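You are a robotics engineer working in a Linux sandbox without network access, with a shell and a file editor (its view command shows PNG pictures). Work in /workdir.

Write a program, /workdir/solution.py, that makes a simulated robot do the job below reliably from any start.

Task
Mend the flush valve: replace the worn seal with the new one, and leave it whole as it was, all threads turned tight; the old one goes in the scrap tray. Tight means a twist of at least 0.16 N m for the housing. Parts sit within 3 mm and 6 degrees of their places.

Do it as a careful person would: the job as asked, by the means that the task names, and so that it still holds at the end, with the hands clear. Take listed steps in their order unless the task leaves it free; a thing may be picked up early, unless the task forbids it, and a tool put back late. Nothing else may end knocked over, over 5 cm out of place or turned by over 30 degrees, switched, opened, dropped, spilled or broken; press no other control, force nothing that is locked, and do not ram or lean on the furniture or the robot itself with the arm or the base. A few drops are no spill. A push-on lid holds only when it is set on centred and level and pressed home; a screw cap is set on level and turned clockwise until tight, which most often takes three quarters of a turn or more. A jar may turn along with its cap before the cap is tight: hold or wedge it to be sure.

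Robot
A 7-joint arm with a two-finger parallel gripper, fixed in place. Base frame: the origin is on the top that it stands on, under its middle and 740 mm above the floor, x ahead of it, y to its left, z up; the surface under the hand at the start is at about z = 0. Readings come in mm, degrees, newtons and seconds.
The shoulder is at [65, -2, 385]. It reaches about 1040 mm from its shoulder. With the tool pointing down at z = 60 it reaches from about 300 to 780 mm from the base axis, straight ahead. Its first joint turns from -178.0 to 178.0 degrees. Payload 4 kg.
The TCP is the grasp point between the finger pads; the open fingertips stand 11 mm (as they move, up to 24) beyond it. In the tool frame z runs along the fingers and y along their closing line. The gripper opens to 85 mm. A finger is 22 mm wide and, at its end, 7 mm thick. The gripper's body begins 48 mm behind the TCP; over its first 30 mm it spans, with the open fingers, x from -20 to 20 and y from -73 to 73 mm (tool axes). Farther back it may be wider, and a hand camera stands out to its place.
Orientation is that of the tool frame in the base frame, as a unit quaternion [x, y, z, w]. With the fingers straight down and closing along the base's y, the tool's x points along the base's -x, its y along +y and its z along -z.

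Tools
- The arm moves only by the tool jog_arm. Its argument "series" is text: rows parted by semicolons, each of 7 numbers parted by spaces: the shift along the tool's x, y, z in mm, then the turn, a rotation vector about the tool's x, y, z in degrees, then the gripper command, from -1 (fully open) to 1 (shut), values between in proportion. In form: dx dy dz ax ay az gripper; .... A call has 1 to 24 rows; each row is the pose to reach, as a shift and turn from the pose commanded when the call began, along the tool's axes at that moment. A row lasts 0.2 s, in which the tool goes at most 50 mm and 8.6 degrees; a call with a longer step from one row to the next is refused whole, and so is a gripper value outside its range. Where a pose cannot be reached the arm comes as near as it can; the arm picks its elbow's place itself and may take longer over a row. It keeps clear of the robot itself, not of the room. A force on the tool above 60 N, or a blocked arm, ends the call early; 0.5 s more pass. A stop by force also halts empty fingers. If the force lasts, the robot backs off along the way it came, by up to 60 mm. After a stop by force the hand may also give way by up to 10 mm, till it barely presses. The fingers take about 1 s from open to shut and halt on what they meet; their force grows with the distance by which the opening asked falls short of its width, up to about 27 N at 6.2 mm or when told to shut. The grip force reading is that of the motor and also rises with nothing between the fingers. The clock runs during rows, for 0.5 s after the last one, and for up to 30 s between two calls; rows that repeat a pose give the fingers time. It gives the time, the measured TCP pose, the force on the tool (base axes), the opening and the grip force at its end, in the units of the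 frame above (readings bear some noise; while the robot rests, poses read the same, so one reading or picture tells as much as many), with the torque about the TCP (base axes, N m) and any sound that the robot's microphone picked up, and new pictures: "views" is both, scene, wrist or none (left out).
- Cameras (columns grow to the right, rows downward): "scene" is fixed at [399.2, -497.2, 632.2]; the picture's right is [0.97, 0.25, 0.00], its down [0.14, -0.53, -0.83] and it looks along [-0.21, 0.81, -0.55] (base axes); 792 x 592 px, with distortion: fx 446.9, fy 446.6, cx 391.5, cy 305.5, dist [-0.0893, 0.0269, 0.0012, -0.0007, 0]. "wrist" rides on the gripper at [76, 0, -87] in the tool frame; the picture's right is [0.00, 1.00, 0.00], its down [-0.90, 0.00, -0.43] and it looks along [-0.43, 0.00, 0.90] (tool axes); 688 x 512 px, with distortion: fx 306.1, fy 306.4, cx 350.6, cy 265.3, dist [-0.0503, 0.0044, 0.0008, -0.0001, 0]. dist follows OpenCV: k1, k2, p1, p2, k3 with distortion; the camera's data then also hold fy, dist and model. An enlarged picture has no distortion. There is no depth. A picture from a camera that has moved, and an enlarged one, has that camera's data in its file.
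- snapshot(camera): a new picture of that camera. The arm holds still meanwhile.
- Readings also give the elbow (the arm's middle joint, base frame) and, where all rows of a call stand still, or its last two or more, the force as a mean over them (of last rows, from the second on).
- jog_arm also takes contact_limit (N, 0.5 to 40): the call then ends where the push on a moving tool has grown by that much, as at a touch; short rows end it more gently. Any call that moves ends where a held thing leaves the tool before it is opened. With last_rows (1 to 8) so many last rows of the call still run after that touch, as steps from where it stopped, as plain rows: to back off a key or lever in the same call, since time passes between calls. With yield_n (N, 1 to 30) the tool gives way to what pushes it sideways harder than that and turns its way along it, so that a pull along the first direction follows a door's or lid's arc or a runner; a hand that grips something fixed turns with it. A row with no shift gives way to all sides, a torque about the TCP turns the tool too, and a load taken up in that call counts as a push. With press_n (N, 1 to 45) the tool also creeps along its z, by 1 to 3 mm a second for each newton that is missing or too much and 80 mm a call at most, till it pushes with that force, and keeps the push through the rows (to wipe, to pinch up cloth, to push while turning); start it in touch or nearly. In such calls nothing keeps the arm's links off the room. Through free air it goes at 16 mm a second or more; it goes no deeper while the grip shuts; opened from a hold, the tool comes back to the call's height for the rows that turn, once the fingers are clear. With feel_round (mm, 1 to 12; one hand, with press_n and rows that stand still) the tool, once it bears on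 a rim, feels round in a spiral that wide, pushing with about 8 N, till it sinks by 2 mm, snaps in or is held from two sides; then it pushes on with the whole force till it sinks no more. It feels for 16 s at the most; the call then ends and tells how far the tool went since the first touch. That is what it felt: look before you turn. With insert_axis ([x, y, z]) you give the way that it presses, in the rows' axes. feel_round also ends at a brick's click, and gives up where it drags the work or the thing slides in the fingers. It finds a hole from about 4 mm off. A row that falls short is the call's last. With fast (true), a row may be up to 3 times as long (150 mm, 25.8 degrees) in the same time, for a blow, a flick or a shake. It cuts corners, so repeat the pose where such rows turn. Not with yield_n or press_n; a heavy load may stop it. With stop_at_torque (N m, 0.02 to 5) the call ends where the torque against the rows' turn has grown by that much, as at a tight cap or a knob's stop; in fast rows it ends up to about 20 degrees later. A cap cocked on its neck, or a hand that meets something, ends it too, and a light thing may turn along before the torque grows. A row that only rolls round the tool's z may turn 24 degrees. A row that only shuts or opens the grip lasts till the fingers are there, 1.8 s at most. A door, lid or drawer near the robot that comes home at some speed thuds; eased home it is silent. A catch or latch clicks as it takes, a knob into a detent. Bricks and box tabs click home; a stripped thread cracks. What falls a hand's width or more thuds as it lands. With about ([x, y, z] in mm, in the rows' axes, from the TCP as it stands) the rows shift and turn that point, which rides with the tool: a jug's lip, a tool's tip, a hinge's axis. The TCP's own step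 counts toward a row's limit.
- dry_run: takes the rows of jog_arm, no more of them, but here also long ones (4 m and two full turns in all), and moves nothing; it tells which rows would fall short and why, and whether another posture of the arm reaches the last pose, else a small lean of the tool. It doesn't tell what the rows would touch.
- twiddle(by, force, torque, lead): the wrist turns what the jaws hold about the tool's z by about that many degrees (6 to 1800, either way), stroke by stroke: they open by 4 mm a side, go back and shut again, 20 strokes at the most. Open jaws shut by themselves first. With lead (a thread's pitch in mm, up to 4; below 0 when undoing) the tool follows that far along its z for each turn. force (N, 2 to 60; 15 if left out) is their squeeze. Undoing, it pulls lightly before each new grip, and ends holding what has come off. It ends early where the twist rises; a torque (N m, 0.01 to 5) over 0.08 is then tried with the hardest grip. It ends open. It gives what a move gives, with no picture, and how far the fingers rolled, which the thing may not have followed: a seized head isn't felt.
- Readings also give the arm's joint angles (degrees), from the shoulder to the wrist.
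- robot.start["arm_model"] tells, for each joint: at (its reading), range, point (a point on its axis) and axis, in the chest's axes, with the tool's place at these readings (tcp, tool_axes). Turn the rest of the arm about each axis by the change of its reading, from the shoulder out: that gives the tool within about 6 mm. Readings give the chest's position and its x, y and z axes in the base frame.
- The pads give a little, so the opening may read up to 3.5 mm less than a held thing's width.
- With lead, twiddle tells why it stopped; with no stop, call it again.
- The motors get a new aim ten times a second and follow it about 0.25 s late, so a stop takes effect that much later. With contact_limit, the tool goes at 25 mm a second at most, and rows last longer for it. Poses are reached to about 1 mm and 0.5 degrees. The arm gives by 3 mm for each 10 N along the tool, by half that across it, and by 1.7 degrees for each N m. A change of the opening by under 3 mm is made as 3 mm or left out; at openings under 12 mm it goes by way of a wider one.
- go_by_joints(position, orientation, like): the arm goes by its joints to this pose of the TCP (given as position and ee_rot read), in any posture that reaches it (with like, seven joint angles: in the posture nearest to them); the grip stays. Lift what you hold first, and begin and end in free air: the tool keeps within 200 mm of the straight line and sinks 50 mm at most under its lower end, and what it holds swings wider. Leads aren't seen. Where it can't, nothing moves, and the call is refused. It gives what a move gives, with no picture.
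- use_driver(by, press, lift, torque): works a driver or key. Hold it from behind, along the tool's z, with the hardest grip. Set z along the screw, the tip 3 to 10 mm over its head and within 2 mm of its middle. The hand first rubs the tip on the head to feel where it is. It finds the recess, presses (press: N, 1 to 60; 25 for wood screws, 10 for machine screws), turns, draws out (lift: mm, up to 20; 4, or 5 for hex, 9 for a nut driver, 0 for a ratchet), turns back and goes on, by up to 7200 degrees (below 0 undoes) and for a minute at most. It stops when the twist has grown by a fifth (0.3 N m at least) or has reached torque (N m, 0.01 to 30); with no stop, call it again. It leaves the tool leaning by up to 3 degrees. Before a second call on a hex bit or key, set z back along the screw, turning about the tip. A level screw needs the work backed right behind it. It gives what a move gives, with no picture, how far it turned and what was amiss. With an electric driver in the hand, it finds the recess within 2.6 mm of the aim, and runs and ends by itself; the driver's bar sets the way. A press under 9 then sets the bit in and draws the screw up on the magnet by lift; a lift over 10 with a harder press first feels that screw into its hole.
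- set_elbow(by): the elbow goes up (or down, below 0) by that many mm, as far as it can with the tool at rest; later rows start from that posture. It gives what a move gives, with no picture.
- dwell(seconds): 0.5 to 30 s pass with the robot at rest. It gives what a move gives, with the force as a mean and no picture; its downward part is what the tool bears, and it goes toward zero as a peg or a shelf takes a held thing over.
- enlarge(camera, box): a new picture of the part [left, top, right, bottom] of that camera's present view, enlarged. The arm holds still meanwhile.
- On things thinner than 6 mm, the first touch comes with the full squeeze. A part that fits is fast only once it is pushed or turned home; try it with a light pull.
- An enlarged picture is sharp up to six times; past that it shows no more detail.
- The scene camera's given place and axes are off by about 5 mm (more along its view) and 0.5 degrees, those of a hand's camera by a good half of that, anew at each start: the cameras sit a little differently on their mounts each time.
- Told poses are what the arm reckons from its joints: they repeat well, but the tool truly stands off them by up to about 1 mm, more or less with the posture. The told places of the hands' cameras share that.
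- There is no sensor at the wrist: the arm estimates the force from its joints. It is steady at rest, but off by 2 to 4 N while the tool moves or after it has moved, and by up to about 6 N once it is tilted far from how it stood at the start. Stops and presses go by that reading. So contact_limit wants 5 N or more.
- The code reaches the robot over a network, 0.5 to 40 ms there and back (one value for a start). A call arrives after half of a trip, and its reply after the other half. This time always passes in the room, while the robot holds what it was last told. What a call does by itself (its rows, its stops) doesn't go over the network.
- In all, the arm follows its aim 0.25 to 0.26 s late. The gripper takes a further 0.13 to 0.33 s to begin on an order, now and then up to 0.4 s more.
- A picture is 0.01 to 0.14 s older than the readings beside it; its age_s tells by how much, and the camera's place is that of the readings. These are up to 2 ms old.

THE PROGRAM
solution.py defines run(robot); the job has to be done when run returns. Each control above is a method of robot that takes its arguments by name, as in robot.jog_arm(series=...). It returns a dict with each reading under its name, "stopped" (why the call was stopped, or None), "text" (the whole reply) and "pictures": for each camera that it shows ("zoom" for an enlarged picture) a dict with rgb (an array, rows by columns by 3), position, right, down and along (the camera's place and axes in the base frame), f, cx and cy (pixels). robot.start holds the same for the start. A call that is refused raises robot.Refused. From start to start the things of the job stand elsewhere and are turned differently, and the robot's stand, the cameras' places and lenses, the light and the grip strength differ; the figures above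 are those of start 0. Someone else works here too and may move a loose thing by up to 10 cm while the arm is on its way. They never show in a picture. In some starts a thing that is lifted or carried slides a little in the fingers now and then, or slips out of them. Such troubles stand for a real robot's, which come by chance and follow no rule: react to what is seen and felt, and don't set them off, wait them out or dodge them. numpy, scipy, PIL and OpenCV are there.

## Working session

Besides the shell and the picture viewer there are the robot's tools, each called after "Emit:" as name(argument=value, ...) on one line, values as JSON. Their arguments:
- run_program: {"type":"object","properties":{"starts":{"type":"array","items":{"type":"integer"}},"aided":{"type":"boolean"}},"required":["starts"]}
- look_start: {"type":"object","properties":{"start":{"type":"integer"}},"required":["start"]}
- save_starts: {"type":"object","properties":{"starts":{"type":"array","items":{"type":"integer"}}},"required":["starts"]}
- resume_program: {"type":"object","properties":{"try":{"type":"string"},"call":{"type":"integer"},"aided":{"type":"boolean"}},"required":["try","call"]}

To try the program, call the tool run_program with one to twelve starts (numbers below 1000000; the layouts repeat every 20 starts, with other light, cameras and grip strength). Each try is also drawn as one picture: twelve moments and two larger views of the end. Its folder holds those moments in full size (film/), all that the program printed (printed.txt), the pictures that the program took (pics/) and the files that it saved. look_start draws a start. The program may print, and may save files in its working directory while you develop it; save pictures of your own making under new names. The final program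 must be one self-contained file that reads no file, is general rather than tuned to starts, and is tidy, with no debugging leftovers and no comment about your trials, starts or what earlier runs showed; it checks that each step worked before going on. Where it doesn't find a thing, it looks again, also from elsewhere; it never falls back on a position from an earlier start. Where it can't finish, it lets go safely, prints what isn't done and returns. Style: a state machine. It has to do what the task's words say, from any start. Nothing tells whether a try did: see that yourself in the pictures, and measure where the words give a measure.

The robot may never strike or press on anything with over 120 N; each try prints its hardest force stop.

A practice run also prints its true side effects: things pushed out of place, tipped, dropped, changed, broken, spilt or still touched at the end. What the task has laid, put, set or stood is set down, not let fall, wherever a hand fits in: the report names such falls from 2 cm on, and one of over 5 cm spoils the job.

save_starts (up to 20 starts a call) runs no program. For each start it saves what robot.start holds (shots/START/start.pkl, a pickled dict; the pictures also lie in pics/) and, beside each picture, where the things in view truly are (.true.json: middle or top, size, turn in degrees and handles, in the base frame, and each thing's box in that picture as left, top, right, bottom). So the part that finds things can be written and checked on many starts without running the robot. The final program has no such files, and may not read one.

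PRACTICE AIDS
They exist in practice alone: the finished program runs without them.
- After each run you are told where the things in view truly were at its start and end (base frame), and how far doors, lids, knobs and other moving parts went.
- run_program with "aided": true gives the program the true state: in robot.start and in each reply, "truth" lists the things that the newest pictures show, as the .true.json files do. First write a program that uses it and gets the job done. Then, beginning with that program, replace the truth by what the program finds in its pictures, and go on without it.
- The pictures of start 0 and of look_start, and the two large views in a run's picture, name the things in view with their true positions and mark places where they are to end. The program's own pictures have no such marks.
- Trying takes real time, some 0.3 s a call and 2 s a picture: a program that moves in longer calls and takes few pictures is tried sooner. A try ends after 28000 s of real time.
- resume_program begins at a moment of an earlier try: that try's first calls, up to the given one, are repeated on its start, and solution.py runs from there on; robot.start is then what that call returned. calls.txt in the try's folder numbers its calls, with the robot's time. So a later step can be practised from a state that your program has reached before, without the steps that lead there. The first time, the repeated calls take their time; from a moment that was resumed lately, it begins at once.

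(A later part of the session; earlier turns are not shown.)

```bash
        _, rotation = self.handiest(self.top_grips(at(middle, top - part.height + part.grip)))
        self.travel(at(middle, top + LOOK), rotation)
        if bench.on_valve(known):
            return State.GRASP
        view = self.eyes.look()
        self.anything_moved(view)
        poses = self.spot(view, part, middle, 130, self.fallen)
        if poses and np.linalg.norm((poses[0].point(part.height / 2) - middle)[:2]) > 25:
            bench.poses[part] = poses[0]
            return self.again(State.APPROACH)
        guesses = []
        for pose in poses:
            near = np.linalg.norm((pose.point(part.height / 2) - middle)[:2]) < 45
            if near and len(guesses) < 6 and all(pose.axis @ other.axis < 0.8 for other in guesses):
                guesses.append(pose)
        freedom = (4.0, 5.0, 6.0, 0.0) if self.fallen else (4.0, 0.5, 0.5, 0.0)
        pose = self.eyes.measure(part, guesses, freedom) if guesses else None
        if pose is None:
            raise Trouble(f"the {part.name} isn't where it was")
        bench.poses[part] = pose
        if self.goal is Goal.SCRAP and np.linalg.norm((pose.foot - bench.poses[TRAY].foot)[:2]) < 42:
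            return State.NEXT_STEP
        if self.goal is Goal.BENCH and pose.tilt < 8 and np.linalg.norm(pose.foot - self.target) < 20:
            return State.NEXT_STEP
        return State.GRASP

    def grasp(self):
        arm, bench, part = self.arm, self.bench, self.part
        pose = bench.poses[part]
        on_valve, standing = bench.on_valve(pose), pose.tilt < 45
        if standing:
            grip, rotation = pose.point(part.grip), arm.rotation
            slant = turn_between(rotation.apply(UP), pointing_down(grip).apply(UP) if pose.tilt < 6 else -pose.axis)
            rotation = slant * rotation
            self.detour = not standing or -rotation.apply(UP) @ pose.axis < 0.995 or pose.tilt > 6
        else:
            self.detour = True
            grip, rotation = self.handiest(self.side_grips(pose))
        over = at(grip, part_discs(part, pose, 1)[:, 2].max() + 32)
        if not standing:
            self.travel(over, rotation)
        arm.open_to(self.gape if not standing else part.width + (11 if part in SEALS else 24))
        arm.settle(over, rotation)
        if standing and part in SEALS:
            arm.feel_to(grip - 8 * UP, rotation)
            if abs(arm.position[2] - grip[2] + 1) > 4 + 4 * self.fallen:
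                raise Trouble(f"the fingers didn't come down on the {part.name}'s disc")
            arm.move(at(grip, arm.position[2] + (2.0 if on_valve else 0.8)), rotation)
        elif arm.feel_to(grip, rotation) and arm.position[2] > grip[2] + (4 if standing else 14):
            raise Trouble(f"the fingers met something on their way to the {part.name}")
        if part is HOUSING and on_valve:
            return State.UNSCREW
        arm.open_to(part.squeeze if standing else 0.0)
        return State.LIFT

    def unscrew(self):
        """Loosens the housing, then turns it under a light pull until it lets itself be lifted."""
        arm, valve = self.arm, self.bench.valve
        height = self.bench.poses[HOUSING].foot[2] + HOUSING.grip
        if self.bench.poses[HOUSING].foot[2] < HOUSING.seat + 1.5:
            arm.settle(at(valve, height), arm.rotation)
            height += arm.twiddle(by=-340, force=25, lead=-PITCH) / 360 * PITCH
        for _ in range(4):
            arm.open_to(HOUSING.width + 16)
            arm.settle(at(valve, height), arm.rolled_to(-110))
            arm.open_to(0.0)
            height = arm.position[2]
            arm.jog([(arm.position + 2 * UP, arm.rotation)])
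            for _ in range(8):
                arm.move(arm.position + PITCH / 12 * UP, about_z(30) * arm.rotation)
                height += PITCH / 12
                if arm.position[2] > height + 1.2 and not arm.feel_to(arm.position + 10 * UP, limit=8):
                    self.bench.poses[HOUSING] = Pose(at(valve, arm.position[2] - HOUSING.grip))
                    return State.LIFT
        raise Trouble("the housing doesn't come off")

    def lift(self):
        """Checks the grip by its width, and lifts the part clear."""
        arm, bench, part = self.arm, self.bench, self.part
        if arm.width < 12 or not self.detour and abs(arm.width - part.width) > 5:
            raise Trouble(f"the fingers missed the {part.name}")
        pose = bench.poses.pop(part)
        self.hold(pose)
        self.held.foot[1] -= self.held.point(part.grip if pose.tilt < 45 else part.side_grip)[1]
        rise = HEAD_ROOM + max(bench.valve_top() - pose.foot[2], 0.0) * bench.on_valve(pose)
        arm.move(arm.position + rise * UP, step=CARRY_STEP)
        return State.CARRY

    # ------------------------------------------------------------ states: putting it in its place

    def carry(self):
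        """Takes the part low over its goal, and measures it in the fingers at both ends of the way."""
        bench = self.bench
        self.target = self.goal_place()
        position, rotation = self.handiest(self.placings())
        over = {Goal.VALVE: bench.valve_top(), Goal.SCRAP: TRAY.height + 30, Goal.BENCH: 0.0}[self.goal]
        position = position + (over + HEAD_ROOM - self.target[2]) * UP
        for move in (self.rise_for, self.travel):
            move(position, rotation)
            self.check_grip()
            view = self.eyes.look()
            if self.anything_moved(view):
                return self.again(State.CARRY)
        if self.goal is Goal.SCRAP:
            views = chain([view], self.vantages(self.target))
            if not any(self.locate(view, TRAY, self.target, 250) for view in views):
                raise Trouble("the scrap tray is nowhere to be seen")
            if np.linalg.norm((self.goal_place() - self.in_hand().foot)[:2]) > 20:
                return self.again(State.CARRY)
            self.target = self.goal_place()
        return State.INSERT if self.goal is Goal.VALVE else State.SET_DOWN

    def set_down(self):
        arm = self.arm
        position, rotation = self.tool_for(self.target, arm.rotation)
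        arm.settle(at(position, arm.position[2]), rotation)
        arm.feel_to(position - (10 + self.slack) * UP, rotation)
        if arm.position[2] > position[2] + (10 if self.detour or self.goal is Goal.SCRAP else 3):
            self.avoided.append(self.target)
            return self.again(State.CARRY)
        return State.RELEASE

    def insert(self):
        """Lowers the part onto the valve, feeling round wherever it catches."""
        arm, part = self.arm, self.part
        rest = self.target + THREAD * (part is HOUSING) * UP
        position, rotation = self.tool_for(rest, arm.rotation)
        arm.settle(position + (self.bench.valve_top() + 2.5 - rest[2]) * UP, rotation)
        if part is NEW_SEAL:
            arm.feel_round(2.5)
        else:
            arm.feel_to(position - 4 * UP, rotation)
        for radius in (3, 4):
            if arm.position[2] > position[2] + 2.5:
                arm.move(at(position, arm.position[2] + 2), rotation)
                arm.feel_round(radius)
        if arm.position[2] > position[2] + 2.5:
            raise Trouble(f"the {part.name} doesn't go home")
        return State.TIGHTEN if part is HOUSING else State.RELEASE

    def tighten(self):
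        """Screws the housing down until a second go at the full torque no longer turns it."""
        arm, valve = self.arm, self.bench.valve
        arm.open_to(HOUSING.width + 16)
        self.let_go(self.bench.seated(HOUSING))
        arm.settle(at(valve, HOUSING.seat + THREAD + HOUSING.grip), arm.rolled_to(0))
        turned = 0.0
        for _ in range(4):
            more = arm.twiddle(by=700, force=20, lead=PITCH, torque=TIGHT)
            turned += more
            if "rose" in (arm.reply["stopped"] or "") and more < 25:
                if turned < 0.85 * THREAD / PITCH * 360:
                    raise Trouble("the housing binds before it is down")
                return State.RELEASE
        raise Trouble("the housing doesn't get tight")

    def release(self):
        arm, bench, part = self.arm, self.bench, self.part
        if self.held:
            pose = self.in_hand()
            self.fallen = self.detour
            self.let_go(bench.seated(part) if self.goal is Goal.VALVE
                        else resting(part, at(pose.point(part.height / 2), self.target[2]), pose.axis))
        arm.open_to(self.gape)
        top = bench.valve_top() if self.goal is Goal.VALVE else self.target[2] + part.height
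        arm.move(at(arm.position, max(top + LOOK, arm.position[2] + 30)), step=CARRY_STEP)
        arm.open_to(FULL_OPENING)
        return self.again(State.APPROACH) if self.detour else State.VERIFY

    def verify(self):
        """Looks whether the part is where it was put."""
        bench, part = self.bench, self.part
        put = bench.poses[part]
        if self.goal is Goal.SCRAP:
            right = self.locate(self.eyes.look(), part, self.target, 35)
        else:
            pose = self.eyes.measure(part, [put], (1.5, 3.0, 1.5, 0.0))
            off = np.linalg.norm(pose.point(part.height) - put.point(part.height)) if pose else np.inf
            right = off < (2.5 if self.goal is Goal.VALVE else 8.0) and pose.tilt < 4
        if not right:
            raise Trouble(f"the {part.name} doesn't sit right {self.goal.value}")
        return State.NEXT_STEP

    def next_step(self):
        self.steps.pop(0)
        self.tries, self.fallen = 0, False
        self.target = np.zeros(3)
        return State.APPROACH if self.steps else State.WITHDRAW

    # ------------------------------------------------------------ states: when things go wrong, and the end

    def recover(self):
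        """A part that is still held is put on the bench, to be taken anew. Any other is looked for."""
        arm = self.arm
        if self.again(State.RECOVER) is State.GIVE_UP:
            return State.GIVE_UP
        if self.held:
            if not self.slack:
                self.detour, self.slack = True, 40.0
                self.held.foot[2] += self.slack
            return State.CARRY
        arm.open_to(FULL_OPENING if arm.position[2] > 100 else self.gape)
        arm.move(at(arm.position, max(arm.position[2], SLEEVE.seat + SLEEVE.height + LOOK)), step=CARRY_STEP)
        arm.open_to(FULL_OPENING)
        self.robot.dwell(seconds=4)
        return State.SEARCH

    def search(self):
        """Looks for the part on the valve, then all over the bench."""
        bench, part = self.bench, self.part
        self.detour = False
        last = bench.poses[part].point(part.height / 2)
        guesses = [Pose(at(bench.valve, part.seat + higher)) for higher in (0, 12, 24, 36)]
        self.travel(at(bench.valve, SLEEVE.seat + SLEEVE.height + LOOK), pointing_down(bench.valve))
        if part in SEALS:
            self.travel(at(bench.valve, BASE.height + 2 * LOOK), pointing_down(bench.valve))
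        pose = self.eyes.measure(part, guesses, (3.0, 5.0, 4.0, 0.0))
        if pose and bench.on_valve(pose):
            bench.poses[part], self.fallen = pose, False
            home = np.linalg.norm(pose.point(part.height) - guesses[0].point(part.height)) < 2.5 and pose.tilt < 4
            if home and self.goal is Goal.VALVE and part is not HOUSING:
                bench.poses[part] = guesses[0]
                return State.NEXT_STEP
            return State.APPROACH
        self.fallen = True
        for view in self.vantages(last):
            self.anything_moved(view)
            if self.locate(view, part, last, 550, fallen=True):
                return State.APPROACH
        print(f"The {part.name} is nowhere to be seen.")
        return State.GIVE_UP

    def give_up(self):
        print("Not done:", "; ".join(f"{part.name} {goal.value}" for part, goal in self.steps))
        if self.held:
            self.arm.feel_to(at(self.arm.position, 20.0))
        self.arm.open_to(FULL_OPENING)
        return State.WITHDRAW

    def withdraw(self):
        self.arm.move(at(self.arm.position, max(self.arm.position[2], TALL + 40)))
        return State.DONE


def run(robot):
    Job(robot).run()
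E
python3 - <<'E'
s=open('/workdir/src/40_job.py').read()
s=s.replace('''                rotation = (Rot.from_euler("zyxz", [twist, lean, roll, angle][::1][:3] + [angle], degrees=True)
                            if False else
                            about_z(angle) * Rot.from_euler("zyx", [twist, lean, roll], degrees=True) * FLIP)
''','''                rotation = about_z(angle) * Rot.from_euler("zyx", [twist, lean, roll], degrees=True) * FLIP
''')
s=s.replace("        self.target = None          # the place","        self.target = np.zeros(3)   # the place")
open('/workdir/src/40_job.py','w').write(s)
h=open('/workdir/src/00_head.py').read()
h=h.replace("from enum import Enum, auto\n","from enum import Enum, auto\nfrom itertools import chain, product\n")
h=h.replace("UP = np.array([0.0, 0.0, 1.0])\n","UP = np.array([0.0, 0.0, 1.0])\nFLIP = Rot.from_quat([1, 0, 0, 0])\n")
h=h.replace("CARRY_STEP = 20.0 ","FREE_STEP = 45.0                # per row\nCARRY_STEP = 20.0 ").replace("MOST_TRIES = 8  ","MOST_TRIES = 12 ")
open('/workdir/src/00_head.py','w').write(h)
s=open('/workdir/src/30_arm.py').read()
s=s.replace("Rot.from_quat([1, 0, 0, 0])","FLIP").replace("step=45.0","step=FREE_STEP")
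open('/workdir/src/30_arm.py','w').write(s)

h=open('/workdir/dev/hook.py').read()
h=h.replace("def run(robot):",'''
# fault injection: (step index, share of the way) drawn from the start's readings
DROP=None
_travel=Job.travel
def travel(self,position,rotation):
    global DROP
    if DROP and self.held and len(STEPS)-len(self.steps)==DROP[0] and not self.detour:
        a=self.arm; share=DROP[1]; DROP=None
        h=self.rise_for(position,rotation); h=max(h,position[2]); P0=a.position
        d1=np.linalg.norm((position-P0)[:2]); d2=h-position[2]; s=share*(d1+d2)
        if s>d1: a.move(at(position,h),rotation,CARRY_STEP); L=a.line(position,rotation,CARRY_STEP); k=int((s-d1)/d2*len(L))
        else: L=a.line(at(position,h),rotation,CARRY_STEP); k=int(s/d1*len(L))
        L=L[:k+1][-20:] if k<20 else L[:20]
        rows=a.series(L).split(';'); a.opening=min(a.width+14,85); op=a.series(L).split(';')
        k=max(len(rows)-3,0); a.reply=self.robot.jog_arm(series=';'.join(rows[:k]+op[k:]+op[-1:]*3))
        log('   DROPPED',self.part.name,a.position); builtins.print('DROPPED',self.part.name,a.position)
        raise Slip('injected')
    return _travel(self,position,rotation)
Job.travel=travel
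def run(robot):
    global DROP
    if INJECT:
        g=np.random.default_rng(int(robot.start['pictures']['wrist']['rgb'].sum())+INJECT[0]); DROP=(g.choice(INJECT[1]),g.uniform(*INJECT[2]))
        if len(INJECT)>3:
            global STEPS; STEPS=STEPS[:DROP[0]+1]''')
h=h.replace("    global SPY,JOB\n","").replace("    global DROP\n    if INJECT:","    global DROP,SPY,JOB,STEPS\n    if INJECT:").replace("global STEPS; ","")
h=h.replace("            if 'sound' in x:","            elif name=='go_by_joints': log('   by joints',x['joint angles'],x['stopped'])\n            elif name=='dry_run' and 'short' in x['text']: log('   dry',x['text'][17:100])\n            if 'sound' in x:")
h=h.replace("'tilt %.1f found %.2f ov %.2f'%(pose.tilt,","'tilt %.1f az %.0f found %.2f ov %.2f'%(pose.tilt,azimuth(pose.axis),")
open('/workdir/dev/hook.py','w').write(h)
E
cat > build.sh <<'E'
#!/bin/bash
# build.sh [dev [inject tuple]]
if [ "$1" = dev ]; then cat src/[0-8]*.py <(echo "INJECT=${2:-None}") dev/hook.py > solution.py; else cat src/[0-8]*.py > solution.py; fi
python3 -c "import ast;ast.parse(open('/workdir/solution.py').read())"
E
./build.sh dev "(0,[0],(0.25,0.9),'stop')"; python3 -m pyflakes solution.py 2>&1 | head; cat > /tmp/a.py <<'E'
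exec(open('dev/lib.py').read())
for tw,lean in ((0,45),(180,45)):
    R=about_z(0)*Rot.from_euler("zyx",[tw,lean,0],degrees=True)*FLIP; print(R.apply(UP),R.apply([1,0,0]))
print(heading(90,85))
E
python3 /tmp/a.py
```

```text
python3.13: No module named pyflakes
[-0.7  0.0 -0.7] [ 0.7  0.0 -0.7]
[-0.7 -0.0 -0.7] [-0.7  0.0  0.7]
[0.0 1.0 0.1]
```

```bash
cd /workdir && cat build.sh && wc -l src/* dev/*.py && cat src/00_head.py src/10_vision.py src/15_shapes.py
```

```text
#!/bin/bash
# build.sh [dev [inject tuple]]
if [ "$1" = dev ]; then cat src/[0-8]*.py <(echo "INJECT=${2:-None}") dev/hook.py > solution.py; else cat src/[0-8]*.py > solution.py; fi
python3 -c "import ast;ast.parse(open('/workdir/solution.py').read())"
   96 src/00_head.py
   99 src/10_vision.py
  189 src/15_shapes.py
   85 src/17_eyes.py
  115 src/20_bench.py
  137 src/30_arm.py
  569 src/40_job.py
  115 dev/aided1.py
   22 dev/col.py
   80 dev/hook.py
   59 dev/lib.py
   16 dev/m1.py
   37 dev/meas.py
   30 dev/prof.py
   14 dev/slides.py
    7 dev/util.py
   60 dev/xlib.py
 1730 total
"""Replaces the worn seal of a flush valve.

The overflow sleeve, the housing and the piston with its floats come off in turn and are stood on
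the bench. The worn seal goes into the scrap tray, the new one onto the pin, and the valve is built
up again. Lengths are in mm and angles in degrees, in the robot's base frame.
"""
from contextlib import suppress
from dataclasses import dataclass, field, replace
from enum import Enum, auto
from itertools import chain, product

import cv2
import numpy as np
from scipy import ndimage
from scipy.optimize import least_squares
from scipy.spatial.transform import Rotation as Rot

UP = np.array([0.0, 0.0, 1.0])
FLIP = Rot.from_quat([1, 0, 0, 0])
WORK_RANGE = (220.0, 1050.0)    # distances from the robot at which things are looked for
DOWN_REACH = (315.0, 750.0)     # outside these distances the tool has to lean
MOST_LEAN = 62.0                # of the tool, close over the bench
LEAST_OVERLAP = 0.42            # of a colour with a silhouette, for a thing to count as seen
LEAST_CONTOUR = 0.40            # share of a contour that a fit has to find
CLEAR_EDGE = 0.07               # change in log brightness that makes an edge
FULL_OPENING = 85.0
TOUCH = 6.0                     # N
TIGHT = 0.45                    # N m at the wrist, well over the 0.16 that the housing needs
PITCH = 4.0                     # of the housing's thread
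THREAD = 6.0                    # how far the housing goes down on it
LOOK = 45.0                     # height of the TCP over a part for a close look
SIDE_ROOM = 12.0
HEAD_ROOM = 12.0
TALL = 280.0                    # height taken for whatever else stands on the bench
FREE_STEP = 45.0                # per row
CARRY_STEP = 20.0               # per row, with a part in the hand
MOST_TRIES = 12                 # per step
DARK_OFFSET = 6.0
WOOD_TINT = np.log([170.0, 125.0, 90.0])

# Tests on brightness and on the log ratios u (red to green) and v (blue to green).
COLOURS = {
    "wood": lambda light, u, v: np.minimum.reduce(
        [0.15 - np.hypot(u, v), 0.2 * (0.8 + light), 0.2 * (0.5 - light)]),
    "yellow": lambda light, u, v: np.minimum(-v - np.maximum(2 * u, -u - 0.2) - 0.25, 2.0 + light),
    "red": lambda light, u, v: np.minimum(u + np.minimum(v, 0.2) - 0.3, u - 0.2),
    "orange": lambda light, u, v: np.minimum(np.minimum(u - 0.07, 0.02 - v), u - v - 0.26),
    "green": lambda light, u, v: -u - 0.55 - 0.5 * np.maximum(v - 0.45, 0),
    "pale": lambda light, u, v: np.minimum(v - u - 0.27, 0.5 * (light + 0.9)),
    "dark": lambda light, u, v: -light - 0.75,
}


@dataclass(frozen=True)
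class Part:
    """A round part. Its heights count from its own foot."""
    name: str
    colour: str
    profile: tuple          # (radius, height) along the outside, from the foot up
    rims: tuple = ()        # further circles that show as edges from above
    coloured: tuple = ()    # the piece of the profile that has the colour, if not all of it
    loose: tuple = (0, 0)   # heights between which the profile has play
    seat: float = 0.0       # height of the foot when on the valve
    grip: float = 0.0       # height of the TCP when held
    width: float = 0.0      # width where it is held
    squeeze: float = 0.0    # opening asked for to hold it
    falls: tuple = ()       # tilts at which it may come to rest when it falls over
    side_grip: float = 0.0  # height at which it is taken then

    @property
    def height(self):
        return self.profile[-1][1]

    @property
    def radius(self):
        return max(r for r, _ in self.profile)


SLEEVE = Part("overflow sleeve", "yellow", ((15, 0), (15, 39), (18.95, 43), (18.95, 48.9), (18, 50)),
              rims=((15.6, 50), (11.5, 46)), seat=149, grip=36, width=38,
              falls=(85, 180), side_grip=45)
HOUSING = Part("housing", "pale", ((29, 0), (29, 116.7), (26.8, 119)), rims=((11.6, 119), (26.8, 119)),
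               seat=30, grip=112, width=58, falls=(90, 180), side_grip=100)
PISTON = Part("piston", "green",
              ((21, 0), (21, 9), (11, 9), (11, 46), (22, 46), (22, 91), (11, 91), (11, 136.6), (9.5, 138)),
              rims=((5.7, 138),), coloured=((22, 69), (22, 91)), loose=(45, 92), seat=46, grip=122, width=22,
              falls=(90,), side_grip=124)
NEW_SEAL = Part("new seal", "red",
                ((22.7, 0), (23.4, 0.8), (23.4, 3.1), (22.6, 4), (9.5, 4), (9.5, 12.1), (8.8, 13)),
                rims=((5.5, 13),), seat=42, grip=29, width=19, squeeze=14.5, falls=(147, 180), side_grip=2)
WORN_SEAL = replace(NEW_SEAL, name="worn seal", colour="dark", rims=(), squeeze=0.0)
SEALS = (NEW_SEAL, WORN_SEAL)
TRAY = Part("scrap tray", "orange", ((56, 0), (60, 26)))
TRAY_FLOOR = 4.0
BASE = Part("base", "pale", ((89, 0), (89, 12), (42, 12), (42, 30), (26, 30), (26, 42), (5, 42), (5, 70)))

# ---------------------------------------------------------------- pictures

def unit(v):
    return np.asarray(v, float) / np.linalg.norm(v, axis=-1, keepdims=True)


def at(xy, z):
    return np.array([xy[0], xy[1], z], float)


def wood_tint(rgb):
    """Log colour of the bench top: the commonest warm tint in a picture."""
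    logs = np.log(cv2.blur(rgb, (5, 5))[::3, ::3].reshape(-1, 3) + DARK_OFFSET)
    u, v = logs[:, 0] - logs[:, 1], logs[:, 2] - logs[:, 1]
    warm = (u - v > 0.38) & (u > 0.12) & (v < -0.15) & (u - v < 1.0)
    return np.median(logs[warm], axis=0) if warm.sum() > 300 else WOOD_TINT


class View:
    """A picture with its camera. Colours are told relative to the bench top."""

    def __init__(self, picture, tint, mount=np.zeros(6)):
        self.rgb = picture["rgb"]
        self.tint = tint
        self.told_position = np.array(picture["position"], float)
        told = np.column_stack([picture["right"], picture["down"], picture["along"]])
        self.told_axes = Rot.from_matrix(told).as_matrix()
        self.focal = np.array([picture["f"], picture.get("fy", picture["f"])], float)
        self.centre = np.array([picture["cx"], picture["cy"]], float)
        self.dist = np.array(picture.get("dist", np.zeros(5)), float)
        self.size = np.array(self.rgb.shape[1::-1])
        self.hidden = np.zeros(self.rgb.shape[:2], bool)
        self.signals = {}
        self.remount(mount)

    def remount(self, mount):
        """Corrects the camera by a shift (mm) and a turn (degrees) in its own axes."""
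        self.position = self.told_position + self.told_axes @ mount[:3]
        self.axes = self.told_axes @ Rot.from_rotvec(mount[3:], degrees=True).as_matrix()

    def project(self, points):
        local = (points - self.position) @ self.axes
        x, y = np.moveaxis((local[..., :2] / np.maximum(local[..., 2:], 1e-3)).clip(-2.0, 2.0), -1, 0)
        k1, k2, p1, p2, k3 = self.dist
        r2 = x * x + y * y
        radial = 1 + r2 * (k1 + r2 * (k2 + r2 * k3))
        bent = np.stack([x * radial + 2 * p1 * x * y + p2 * (r2 + 2 * x * x),
                         y * radial + p1 * (r2 + 2 * y * y) + 2 * p2 * x * y], axis=-1)
        return bent * self.focal + self.centre

    def on_level(self, pixels, z):
        """Where the rays through these pixels meet the height z."""
        plain = (np.atleast_2d(pixels) - self.centre) / self.focal
        flat = cv2.undistortPoints(plain[:, None], np.eye(3), self.dist)[:, 0]
        rays = np.column_stack([flat, np.ones(len(flat))]) @ self.axes.T
        reach = (z - self.position[2]) / np.minimum(rays[:, 2], -1e-3)
        return self.position + rays * reach[:, None]

    def shows(self, pixels, margin=1):
        return np.all((pixels >= margin) & (pixels <= self.size - 1 - margin), axis=-1)

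    def scale(self, point):
        """Pixels per mm at a point."""
        return self.focal[0] / max((point - self.position) @ self.axes[:, 2], 1.0)

    def signal(self, name):
        """A picture that is positive where the named colour is, and negative elsewhere."""
        if "light" not in self.signals:
            smooth = cv2.GaussianBlur(self.rgb.astype(np.float32), (0, 0), 0.9)
            logs = np.log(smooth + DARK_OFFSET) - self.tint.astype(np.float32)
            self.signals.update(light=logs.mean(axis=2), u=logs[..., 0] - logs[..., 1],
                                v=logs[..., 2] - logs[..., 1])
        if name not in self.signals:
            self.signals[name] = COLOURS[name](*(self.signals[k] for k in ("light", "u", "v")))
        return self.signals[name]

    def fill(self, hulls):
        """The mask of the pixels that these convex bodies cover, each given by its corners."""
        mask = np.zeros(self.rgb.shape[:2], np.uint8)
        for corners in hulls:
            outline = cv2.convexHull(np.round(self.project(corners) * 8).astype(np.int32))
            cv2.fillConvexPoly(mask, outline, 1, shift=3)
        return mask > 0

    def lookup(self, mask, pixels):
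        column, row = np.moveaxis(np.round(pixels).astype(int).clip(0, self.size - 1), -1, 0)
        return mask[row, column]

    def edges_along(self, pixels, normals, steps):
        """How strong an edge is at each step (half a pixel apart) along each normal."""
        if "logs" not in self.signals:
            self.signals["logs"] = np.log(cv2.GaussianBlur(self.rgb.astype(np.float32), (0, 0), 1.0) + 25)
        steps = np.concatenate([steps[:2] - 1, steps, steps[-2:] + 1])
        places = (pixels[:, None] + normals[:, None] * steps[:, None]).astype(np.float32)
        line = cv2.remap(self.signals["logs"], places[..., 0], places[..., 1], cv2.INTER_CUBIC,
                         borderMode=cv2.BORDER_REPLICATE)
        change = line[:, 4:] - line[:, :-4]
        tint = change - change.mean(axis=2, keepdims=True)
        return np.sqrt((change ** 2 + 4 * tint ** 2).sum(axis=2))

# ---------------------------------------------------------------- round parts in pictures

def turn_between(a, b):
    """The shortest rotation that takes the unit vector a to b."""
    normal = np.cross(a, b)
    sine = np.linalg.norm(normal)
    about = normal / sine if sine > 1e-9 else np.array([1.0, 0.0, 0.0])
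    return Rot.from_rotvec(about * np.arctan2(sine, np.dot(a, b)))


@dataclass
class Pose:
    """Where a round part is: the middle of its foot, its axis, and how a grip has squashed it."""
    foot: np.ndarray
    axis: np.ndarray = field(default_factory=UP.copy)
    squash: np.ndarray = field(default_factory=lambda: np.zeros((3, 3)))

    @property
    def tilt(self):
        return np.degrees(np.arccos(np.clip(self.axis[2], -1, 1)))

    @property
    def frame(self):
        return (np.eye(3) - self.squash) @ turn_between(UP, self.axis).as_matrix()

    def point(self, height):
        return self.foot + height * self.axis

    def place(self, local):
        return self.foot + local @ self.frame.T

    def moved(self, position, rotation):
        """This pose, taken from a frame at that position and rotation to the frame that holds it."""
        turn = rotation.as_matrix()
        return Pose(position + turn @ self.foot, turn @ self.axis, turn @ self.squash @ turn.T)


def circle(radius, height, count=48):
    angles = np.linspace(0, 2 * np.pi, count, endpoint=False)
    return np.column_stack([radius * np.cos(angles), radius * np.sin(angles), np.full(count, height)])


def heading(angle, tilt=90.0):
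    """The unit vector that is tilted from the upright toward an azimuth."""
    return Rot.from_euler("yz", [tilt, angle], degrees=True).apply(UP)


def resting(part, place, axis):
    """The pose of a part with this axis, its middle over a place and its lowest point at that height."""
    pose = Pose(-axis * part.height / 2, axis)
    lowest = min(pose.place(circle(r, h))[:, 2].min() for r, h in part.profile)
    return Pose(pose.foot + place - lowest * UP, axis)


def silhouette(view, profile, pose):
    rings = [pose.place(circle(r, h)) for r, h in profile]
    return view.fill(np.vstack(pair) for pair in zip(rings, rings[1:]))


def overlap(view, part, pose, ignored):
    """How well the part's colour fills its silhouette and no more, from 0 to 1."""
    mask = silhouette(view, part.coloured or part.profile, pose)
    seen = mask & ~ignored
    if seen.sum() < max(0.35 * mask.sum(), 12):
        return 0.0
    reach = 2 * int(0.2 * np.sqrt(mask.sum())) + 3
    near = cv2.dilate(mask.astype(np.uint8), np.ones((reach, reach), np.uint8)) > 0
    colour = (view.signal(part.colour) > 0) & near & ~ignored
    if part.coloured:
        seen &= colour | ~silhouette(view, [p for p in part.profile if p[0] < part.radius][-3:], pose)
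    return (seen & colour).sum() / max((seen | colour).sum(), 1)


def search(view, part, places, axis, ignored):
    """The likeliest few poses of a part, by its colour, that rest with this axis on these places."""
    profile = part.coloured or part.profile
    pose = Pose(-axis * (profile[0][1] + profile[-1][1]) / 2, axis)
    whole = pose.place(np.vstack([circle(r, h, 12) for r, h in part.profile]))
    inner = pose.place(np.vstack([circle(0.85 * r, h, 12) for r, h in profile]))
    outer = pose.place(np.vstack([circle(r + 25, h, 12) for r, h in profile]))
    middles = places - whole[:, 2].min() * UP
    colour = (view.signal(part.colour) > 0) & ~ignored
    near = cv2.dilate(colour.astype(np.uint8), np.ones((9, 9), np.uint8)) > 0
    pixels = view.project(middles)
    middles = middles[view.shows(pixels) & view.lookup(near, pixels)]

    def share(mask, points):
        return view.lookup(mask, view.project(middles[:, None] + points)).mean(axis=1)

    scores = share(colour, inner) - 0.7 * share(colour, outer) - share(view.signal("wood") > 0, 0.85 * whole)
    found = []
    while len(found) < 3 and len(scores) and scores.max() > 0.15:
        close = np.linalg.norm(middles - middles[np.argmax(scores)], axis=1) < part.radius
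        best = close & (scores > scores.max() - 0.03)
        found.append(Pose(pose.foot + middles[best].mean(axis=0), axis))
        scores[close] = -1.0
    return found


def places_round(xy, reach, level=0.0):
    """A grid of places within reach of a point, at one height."""
    ticks = np.arange(-reach, reach + 1, np.clip(reach / 40, 3, 8))
    offsets = np.stack(np.meshgrid(ticks, ticks, [0.0]), axis=-1).reshape(-1, 3)
    places = at(xy, level) + offsets[np.linalg.norm(offsets, axis=1) <= reach]
    away = np.hypot(places[:, 0], places[:, 1])
    return places[(away > WORK_RANGE[0]) & (away < WORK_RANGE[1])]


def contour(view, part, pose):
    """The points of a part that make edges in a picture, in its own frame, and the edges' ways."""
    eye = np.linalg.solve(pose.frame, view.position - pose.foot)
    points = [circle(r, h, 24 + int(3 * r)) for r, h in part.profile]
    ways = [np.cross(UP, ring) for ring in points]
    away, toward = np.hypot(*eye[:2]), np.arctan2(eye[1], eye[0])
    for (radius, low), (_, high) in zip(part.profile, part.profile[1:]):
        if high - low > 5 and away > radius:
            for angle in toward + np.arccos(radius / away) * np.array([-1, 1]):
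                heights = np.arange(low + 1.5, high - 1, 2.5)
                points.append(at(radius * np.array([np.cos(angle), np.sin(angle)]), 0) + np.outer(heights, UP))
                ways.append(np.tile(UP, (len(heights), 1)))
    points, ways = np.vstack(points), np.vstack(ways)
    steps = np.concatenate([np.arange(-3, 3, 0.3), np.arange(3, 150, 1.5)])
    rays = points[:, None] + unit(eye - points)[:, None] * steps[:, None]
    radii, heights = np.transpose(part.profile)
    inside = np.hypot(rays[..., 0], rays[..., 1]) < np.interp(rays[..., 2], heights, radii, 0, 0) - 0.03
    keep = ~inside.any(axis=1) & ~((points[:, 2] > part.loose[0]) & (points[:, 2] < part.loose[1]))
    rims = [circle(r, h, 40) for r, h in part.rims if eye[2] > h + 0.5 * away]
    return np.vstack([points[keep], *rims]), unit(np.vstack([ways[keep], *(np.cross(UP, r) for r in rims)]))


def fit(view, part, guess, freedom, closing=np.zeros(3)):
    """Fits a part to the edges in a picture. Gives its pose and the share of its contour found.

    freedom: how far it may be off sideways, in height, in tilt and in squash along closing.
    """
    spread = np.array([freedom[0], freedom[0], freedom[1], freedom[2], freedom[2], freedom[3]])
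    pivot = min(part.grip, part.height)
    scale = view.scale(guess.point(pivot))

    def posed(change):
        shift, tip, squash = np.split(change * spread, [3, 5])
        axis = Rot.from_rotvec(guess.frame[:, :2] @ tip, degrees=True).apply(guess.axis)
        return Pose(guess.point(pivot) + shift - pivot * axis, axis,
                    guess.squash + squash * np.outer(closing, closing))

    def probe(change, reach):
        """The edges across the contour, and how the contour moves across itself with the pose."""
        pose = posed(change)
        points, ways = contour(view, part, pose)
        pixels = view.project(pose.place(points))
        normals = unit(view.project(pose.place(points + 0.1 * ways)) - pixels)[:, ::-1] * [1, -1]
        slopes = np.column_stack([((view.project(posed(change + 0.01 * e).place(points)) - pixels)
                                   * normals).sum(axis=1) / 0.01 for e in np.eye(6)])
        usable = view.shows(pixels, 4) & ~view.lookup(view.hidden, pixels)
        if usable.sum() < 15:
            raise LookupError
        steps = np.arange(-int(reach) - 1, int(reach) + 1.1, 0.5)
        return steps, view.edges_along(pixels[usable], normals[usable], steps), slopes[usable]

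    def coarse():
        """The best of many random poses, by the edges that they lie on."""
        steps, strength, slopes = probe(np.zeros(6), 14 * scale)
        ridges = strength * (strength >= ndimage.maximum_filter1d(strength, 5))
        nearness = ndimage.maximum_filter1d(np.clip(ridges / CLEAR_EDGE / 2, 0, 1), 2 * int(scale) + 3)
        random, best = np.random.default_rng(0), np.zeros((1, 6))
        for width in (1.0, 0.4, 0.15):
            trials = np.vstack([best, np.resize(best, (4000, 6)) + width * random.normal(size=(4000, 6))])
            index = np.round(2 * (trials @ slopes.T - steps[0])).astype(int).clip(0, len(steps) - 1)
            scores = nearness[np.arange(len(slopes)), index].mean(axis=1) - 0.012 * (trials ** 2).sum(axis=1)
            best = trials[np.argsort(-scores)[:40]]
        return best[0]

    try:
        change = coarse()
        for window in (1.5, 1.0, 0.7, 0.7):
            reach = max(window * scale, 2.0)
            steps, strength, slopes = probe(change, reach)
            index = np.argmax(strength * np.exp(-0.5 * (steps / reach) ** 2), axis=1).clip(1, len(steps) - 2)
            before, peak, after = (strength[np.arange(len(index)), index + k] for k in (-1, 0, 1))
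            between = (0.5 * (after - before) / np.maximum(2 * peak - before - after, 1e-6)).clip(-2, 2)
            miss, clear = -steps[index] - 0.5 * between, np.clip(peak / CLEAR_EDGE - 0.5, 0, 1)
            for _ in range(3):
                weights = clear / (1 + (miss / (0.3 * reach)) ** 2) ** 2 * 400 / scale ** 2 / len(miss)
                more = -np.linalg.solve(slopes.T * weights @ slopes + np.eye(6), slopes.T * weights @ miss + change)
                change, miss = change + more, miss + slopes @ more
    except LookupError:
        return guess, 0.0
    return posed(change), np.mean((np.abs(miss) < max(0.4 * scale, 0.9)) & (peak > CLEAR_EDGE))
```

```bash
cd /workdir && cat src/17_eyes.py src/20_bench.py
```

```text
# ---------------------------------------------------------------- the cameras

def fingertips(width):
    """How far the fingertips stand beyond the TCP at an opening."""
    return 24.0 - 13.0 * (width / FULL_OPENING) ** 2.5


def hand_hulls(width):
    """Convex bodies that cover what the hand's camera sees of the gripper, in the tool frame."""
    def plate(half, inner, outer, z):
        return [(x, y, z) for x in (-half, half) for y in (inner, outer)]

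    pad, tip = width / 2, fingertips(width)
    finger = [plate(12.5, pad - 0.5, pad + 9, tip + 1.5) + plate(12.5, pad - 0.5, pad + 9, tip - 40),
              plate(14, pad + 5, pad + 16, tip - 13) + plate(19, pad + 2, pad + 28, tip - 46),
              plate(19, pad + 2, pad + 28, tip - 44) + plate(19, 9, 72, -68)]
    body = plate(10, -50, 50, -47) + plate(41, -50, 50, -65)
    return [np.array(hull) * [1, side, 1] for hull in finger for side in (-1, 1)] + [np.array(body)]


class Eyes:
    """Takes pictures, and knows how the hand's camera sits on its mount."""

    def __init__(self, robot, arm):
        self.robot, self.arm = robot, arm
        self.mounts = {"wrist": np.zeros(6), "scene": np.zeros(6)}
        pictures = robot.start["pictures"]
        self.tints = {camera: wood_tint(pictures[camera]["rgb"]) for camera in self.mounts}
        self.first = {camera: self.view(camera, pictures[camera]) for camera in self.mounts}
        self.first_tool = arm.position, arm.rotation

    def view(self, camera, picture):
        arm = self.arm
        view = View(picture, self.tints[camera], self.mounts[camera])
        view.hidden = view.fill(arm.position + arm.rotation.apply(hull) for hull in hand_hulls(arm.width))
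        return view

    def look(self, camera="wrist", over_bench=False):
        """A whole picture. One that is mostly of the bench also renews the bench's tint."""
        picture = self.robot.snapshot(camera=camera)["pictures"][camera]
        if over_bench:
            self.tints[camera] = wood_tint(picture["rgb"])
        return self.view(camera, picture)

    def close_up(self, part, poses):
        """An enlarged picture by the hand's camera that shows a part in any of these poses."""
        points = np.vstack([pose.place(circle(r + 8, h, 16)) for pose in poses for r, h in part.profile])
        in_tool = self.arm.rotation.inv().apply(points - self.arm.position)
        camera = self.first["wrist"]
        pixels = camera.project(self.first_tool[0] + self.first_tool[1].apply(in_tool))
        low, high = pixels.min(axis=0), pixels.max(axis=0)
        half = np.clip(((high - low + 16) / camera.size).max(), 0.2, 0.95) * camera.size / 2
        middle = np.clip((low + high) / 2, half, camera.size - half)
        box = [int(value) for value in (*(middle - half), *(middle + half))]
        return self.view("wrist", self.robot.enlarge(camera="wrist", box=box)["pictures"]["zoom"])

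    def measure(self, part, guesses, freedom, least=LEAST_CONTOUR):
        """The pose, near one of the guesses, that fits a close-up best; None if the part isn't there."""
        view = self.close_up(part, guesses)
        best, best_score = None, 0.0
        for guess in guesses:
            pose, found = fit(view, part, guess, freedom, self.arm.rotation.apply([0, 1, 0]))
            filled = overlap(view, part, pose, view.hidden)
            if found > least and filled > LEAST_OVERLAP and found + filled > best_score:
                best, best_score = pose, found + filled
        return best

    def calibrate(self, sightings, height):
        """Corrects the mount from (view, point) sightings of one point at a known height; gives its place."""
        def misses(unknown):
            mount, place = unknown[:6], at(unknown[6:8], height + unknown[8])
            terms = [unknown[:3] / 3.0, unknown[3:6] / 0.35, unknown[8:] / 0.7]
            for view, point in sightings:
                view.remount(mount)
                seen = (point - view.told_position) @ view.told_axes
                miss = (place - view.position) @ view.axes - seen
                depth = miss @ unit(seen)
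                terms += [(miss - depth * unit(seen)) / 0.25, [depth / (4e-5 * seen @ seen)]]
            return np.concatenate(terms)

        start = np.concatenate([np.zeros(6), np.mean([point[:2] for _, point in sightings], axis=0), [0]])
        solved = least_squares(misses, start, loss="soft_l1", f_scale=2.0).x
        self.mounts["wrist"] = solved[:6]
        return solved[6:8]

# ---------------------------------------------------------------- the bench and what stands on it

def level_discs(centres, radii, axis, side):
    """Level discs (x, y, z, radius) over (side 1) or under (side -1) rings with a common axis."""
    return np.column_stack([centres + side * np.hypot(*axis[:2]) * np.outer(radii, UP), radii])


def hand_discs(position, rotation, width):
    """Discs under the fingers, the gripper's body, the camera and the wrist."""
    pad, tip = width / 2, fingertips(width)
    pairs = [(pad + 4, tip, 12), (pad + 10, tip - 22, 16), (pad + 14, tip - 44, 20), (50, -46, 28)]
    rings = [(0, side * y, z, radius) for y, z, radius in pairs for side in (-1, 1)]
    rings = np.array(rings + [(0, 0, -46, 40), (78, 0, -65, 28), (-50, 0, -85, 28),
                              (0, 0, -130, 45), (0, 0, -220, 48), (0, 0, -305, 60)])
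    return level_discs(position + rotation.apply(rings[:, :3]), rings[:, 3], rotation.apply(UP), -1)


def part_discs(part, pose, side):
    centres = pose.foot + np.outer(np.linspace(0, part.height, 5), pose.axis)
    return level_discs(centres, np.full(5, part.radius + 18 * (part is TRAY)), pose.axis, side)


class Bench:
    """Where the parts are, and a map of the top, made of the cells that some picture showed bare."""

    CELL = 10.0
    SPAN = 1100.0

    def __init__(self):
        ticks = np.arange(-self.SPAN, self.SPAN, self.CELL)
        self.cells = np.stack(np.meshgrid(ticks, ticks, [0.0], indexing="ij"), axis=-1)[:, :, 0]
        self.bare = np.zeros(self.cells.shape[:2], bool)
        self.to_edge = self.to_tall = np.zeros(self.bare.shape)
        self.tall = np.zeros((0, 4))
        self.valve = None
        self.poses = {}

    def add(self, view):
        pixels = view.project(self.cells)
        ahead = unit(self.cells - view.position) @ view.axes[:, 2] > 0.5
        bare = ahead & view.shows(pixels) & view.lookup((view.signal("wood") > 0) & ~view.hidden, pixels)
        self.bare |= ndimage.binary_opening(bare, np.ones((2, 2)))

    def survey(self):
        """Measures the room round each cell. What hides the top, known things aside, counts as tall."""
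        labels, count = ndimage.label(self.bare)
        top = labels == 1 + np.argmax(ndimage.sum(self.bare, labels, range(1, count + 1)))
        hull = np.zeros(top.shape, np.uint8)
        cv2.fillConvexPoly(hull, cv2.convexHull(np.argwhere(top)[:, ::-1].astype(np.int32)), 1)
        hidden = (hull > 0) & ~top & (self.distance(self.valve) > BASE.radius + 15)
        for part, pose in self.poses.items():
            hidden &= self.distance(pose.foot) > 1.3 * part.radius + 20
        hidden = ndimage.binary_opening(hidden, np.ones((5, 5)))
        self.to_edge = ndimage.distance_transform_edt(hull) * self.CELL
        self.to_tall = ndimage.distance_transform_edt(~hidden) * self.CELL
        outline = self.cells[hidden & ~ndimage.binary_erosion(hidden)]
        self.tall = np.array([(x, y, TALL, 0.0) for x, y, _ in outline]).reshape(-1, 4)

    def distance(self, xy):
        return np.linalg.norm(self.cells[..., :2] - xy[:2], axis=2)

    def lookup(self, table, points):
        index = np.round((points[..., :2] + self.SPAN) / self.CELL).astype(int).clip(0, len(table) - 1)
        return table[index[..., 0], index[..., 1]]

    def seated(self, part):
        return Pose(at(self.valve, part.seat))

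    def on_valve(self, pose):
        return np.linalg.norm(pose.foot[:2] - self.valve) < 12 and pose.tilt < 30

    def valve_top(self):
        tops = [pose.point(part.height)[2] for part, pose in self.poses.items() if self.on_valve(pose)]
        return max([BASE.height] + tops)

    def covered(self, view, but):
        """The pixels of the hand, the valve's base and the known things other than one."""
        mask = view.hidden | silhouette(view, [(r + 3, h) for r, h in BASE.profile[2:]], Pose(at(self.valve, 0)))
        for part, pose in self.poses.items():
            if part is not but and part is not TRAY:
                mask = mask | silhouette(view, part.profile, pose)
        return mask

    def gaps(self, discs, but=None):
        """The sideways and the upright gaps between discs of the hand and the tops of all on the bench."""
        tops = np.vstack([[(*self.valve, h, r) for r, h in BASE.profile[1::2]], self.tall,
                          *(part_discs(part, pose, 1) for part, pose in self.poses.items() if part is not but)])
        apart = np.linalg.norm(discs[:, None, :2] - tops[:, :2], axis=2)
        return apart - discs[:, 3:] - tops[:, 3], discs[:, 2:3] - tops[:, 2]

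    def headroom(self, discs):
        """How far the hand is above whatever is under it or close beside it."""
        sideways, upright = self.gaps(discs)
        return upright[sideways < SIDE_ROOM].min(initial=discs[:, 2].min())

    def crowding(self, discs, but):
        """A measure of how near the hand is to things; 0 in free air."""
        gap = np.maximum(*self.gaps(discs, but))
        return (np.maximum(30 - gap, 0).max(axis=1) ** 2).sum()

    def free_spot(self, part, avoided):
        """A place for a part near the valve, with room for the hand and far from the bench's edge."""
        away = self.distance(np.zeros(2))
        ways = [self.cells + share * (at(self.valve, 0) - self.cells) for share in (0, 0.25, 0.5)]
        room = [self.to_edge - 70, away - 325, 700 - away, self.distance(self.valve) - 95 - part.radius]
        room += [self.lookup(self.to_tall, way) - 100 for way in ways]
        room += [self.distance(xy) - 60 for xy in avoided]
        for other, pose in self.poses.items():
            if other is not part and not self.on_valve(pose):
                wanted = 115 if other in (TRAY, NEW_SEAL) else 100
                room += [self.distance(pose.point(other.height / 2)) - wanted]
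        score = (np.minimum(np.min(room, axis=0), 15) - 0.12 * self.distance(self.valve)
                 + 0.08 * np.minimum(self.to_edge, 220))
        return self.cells[np.unravel_index(np.argmax(score), score.shape)][:2]
```

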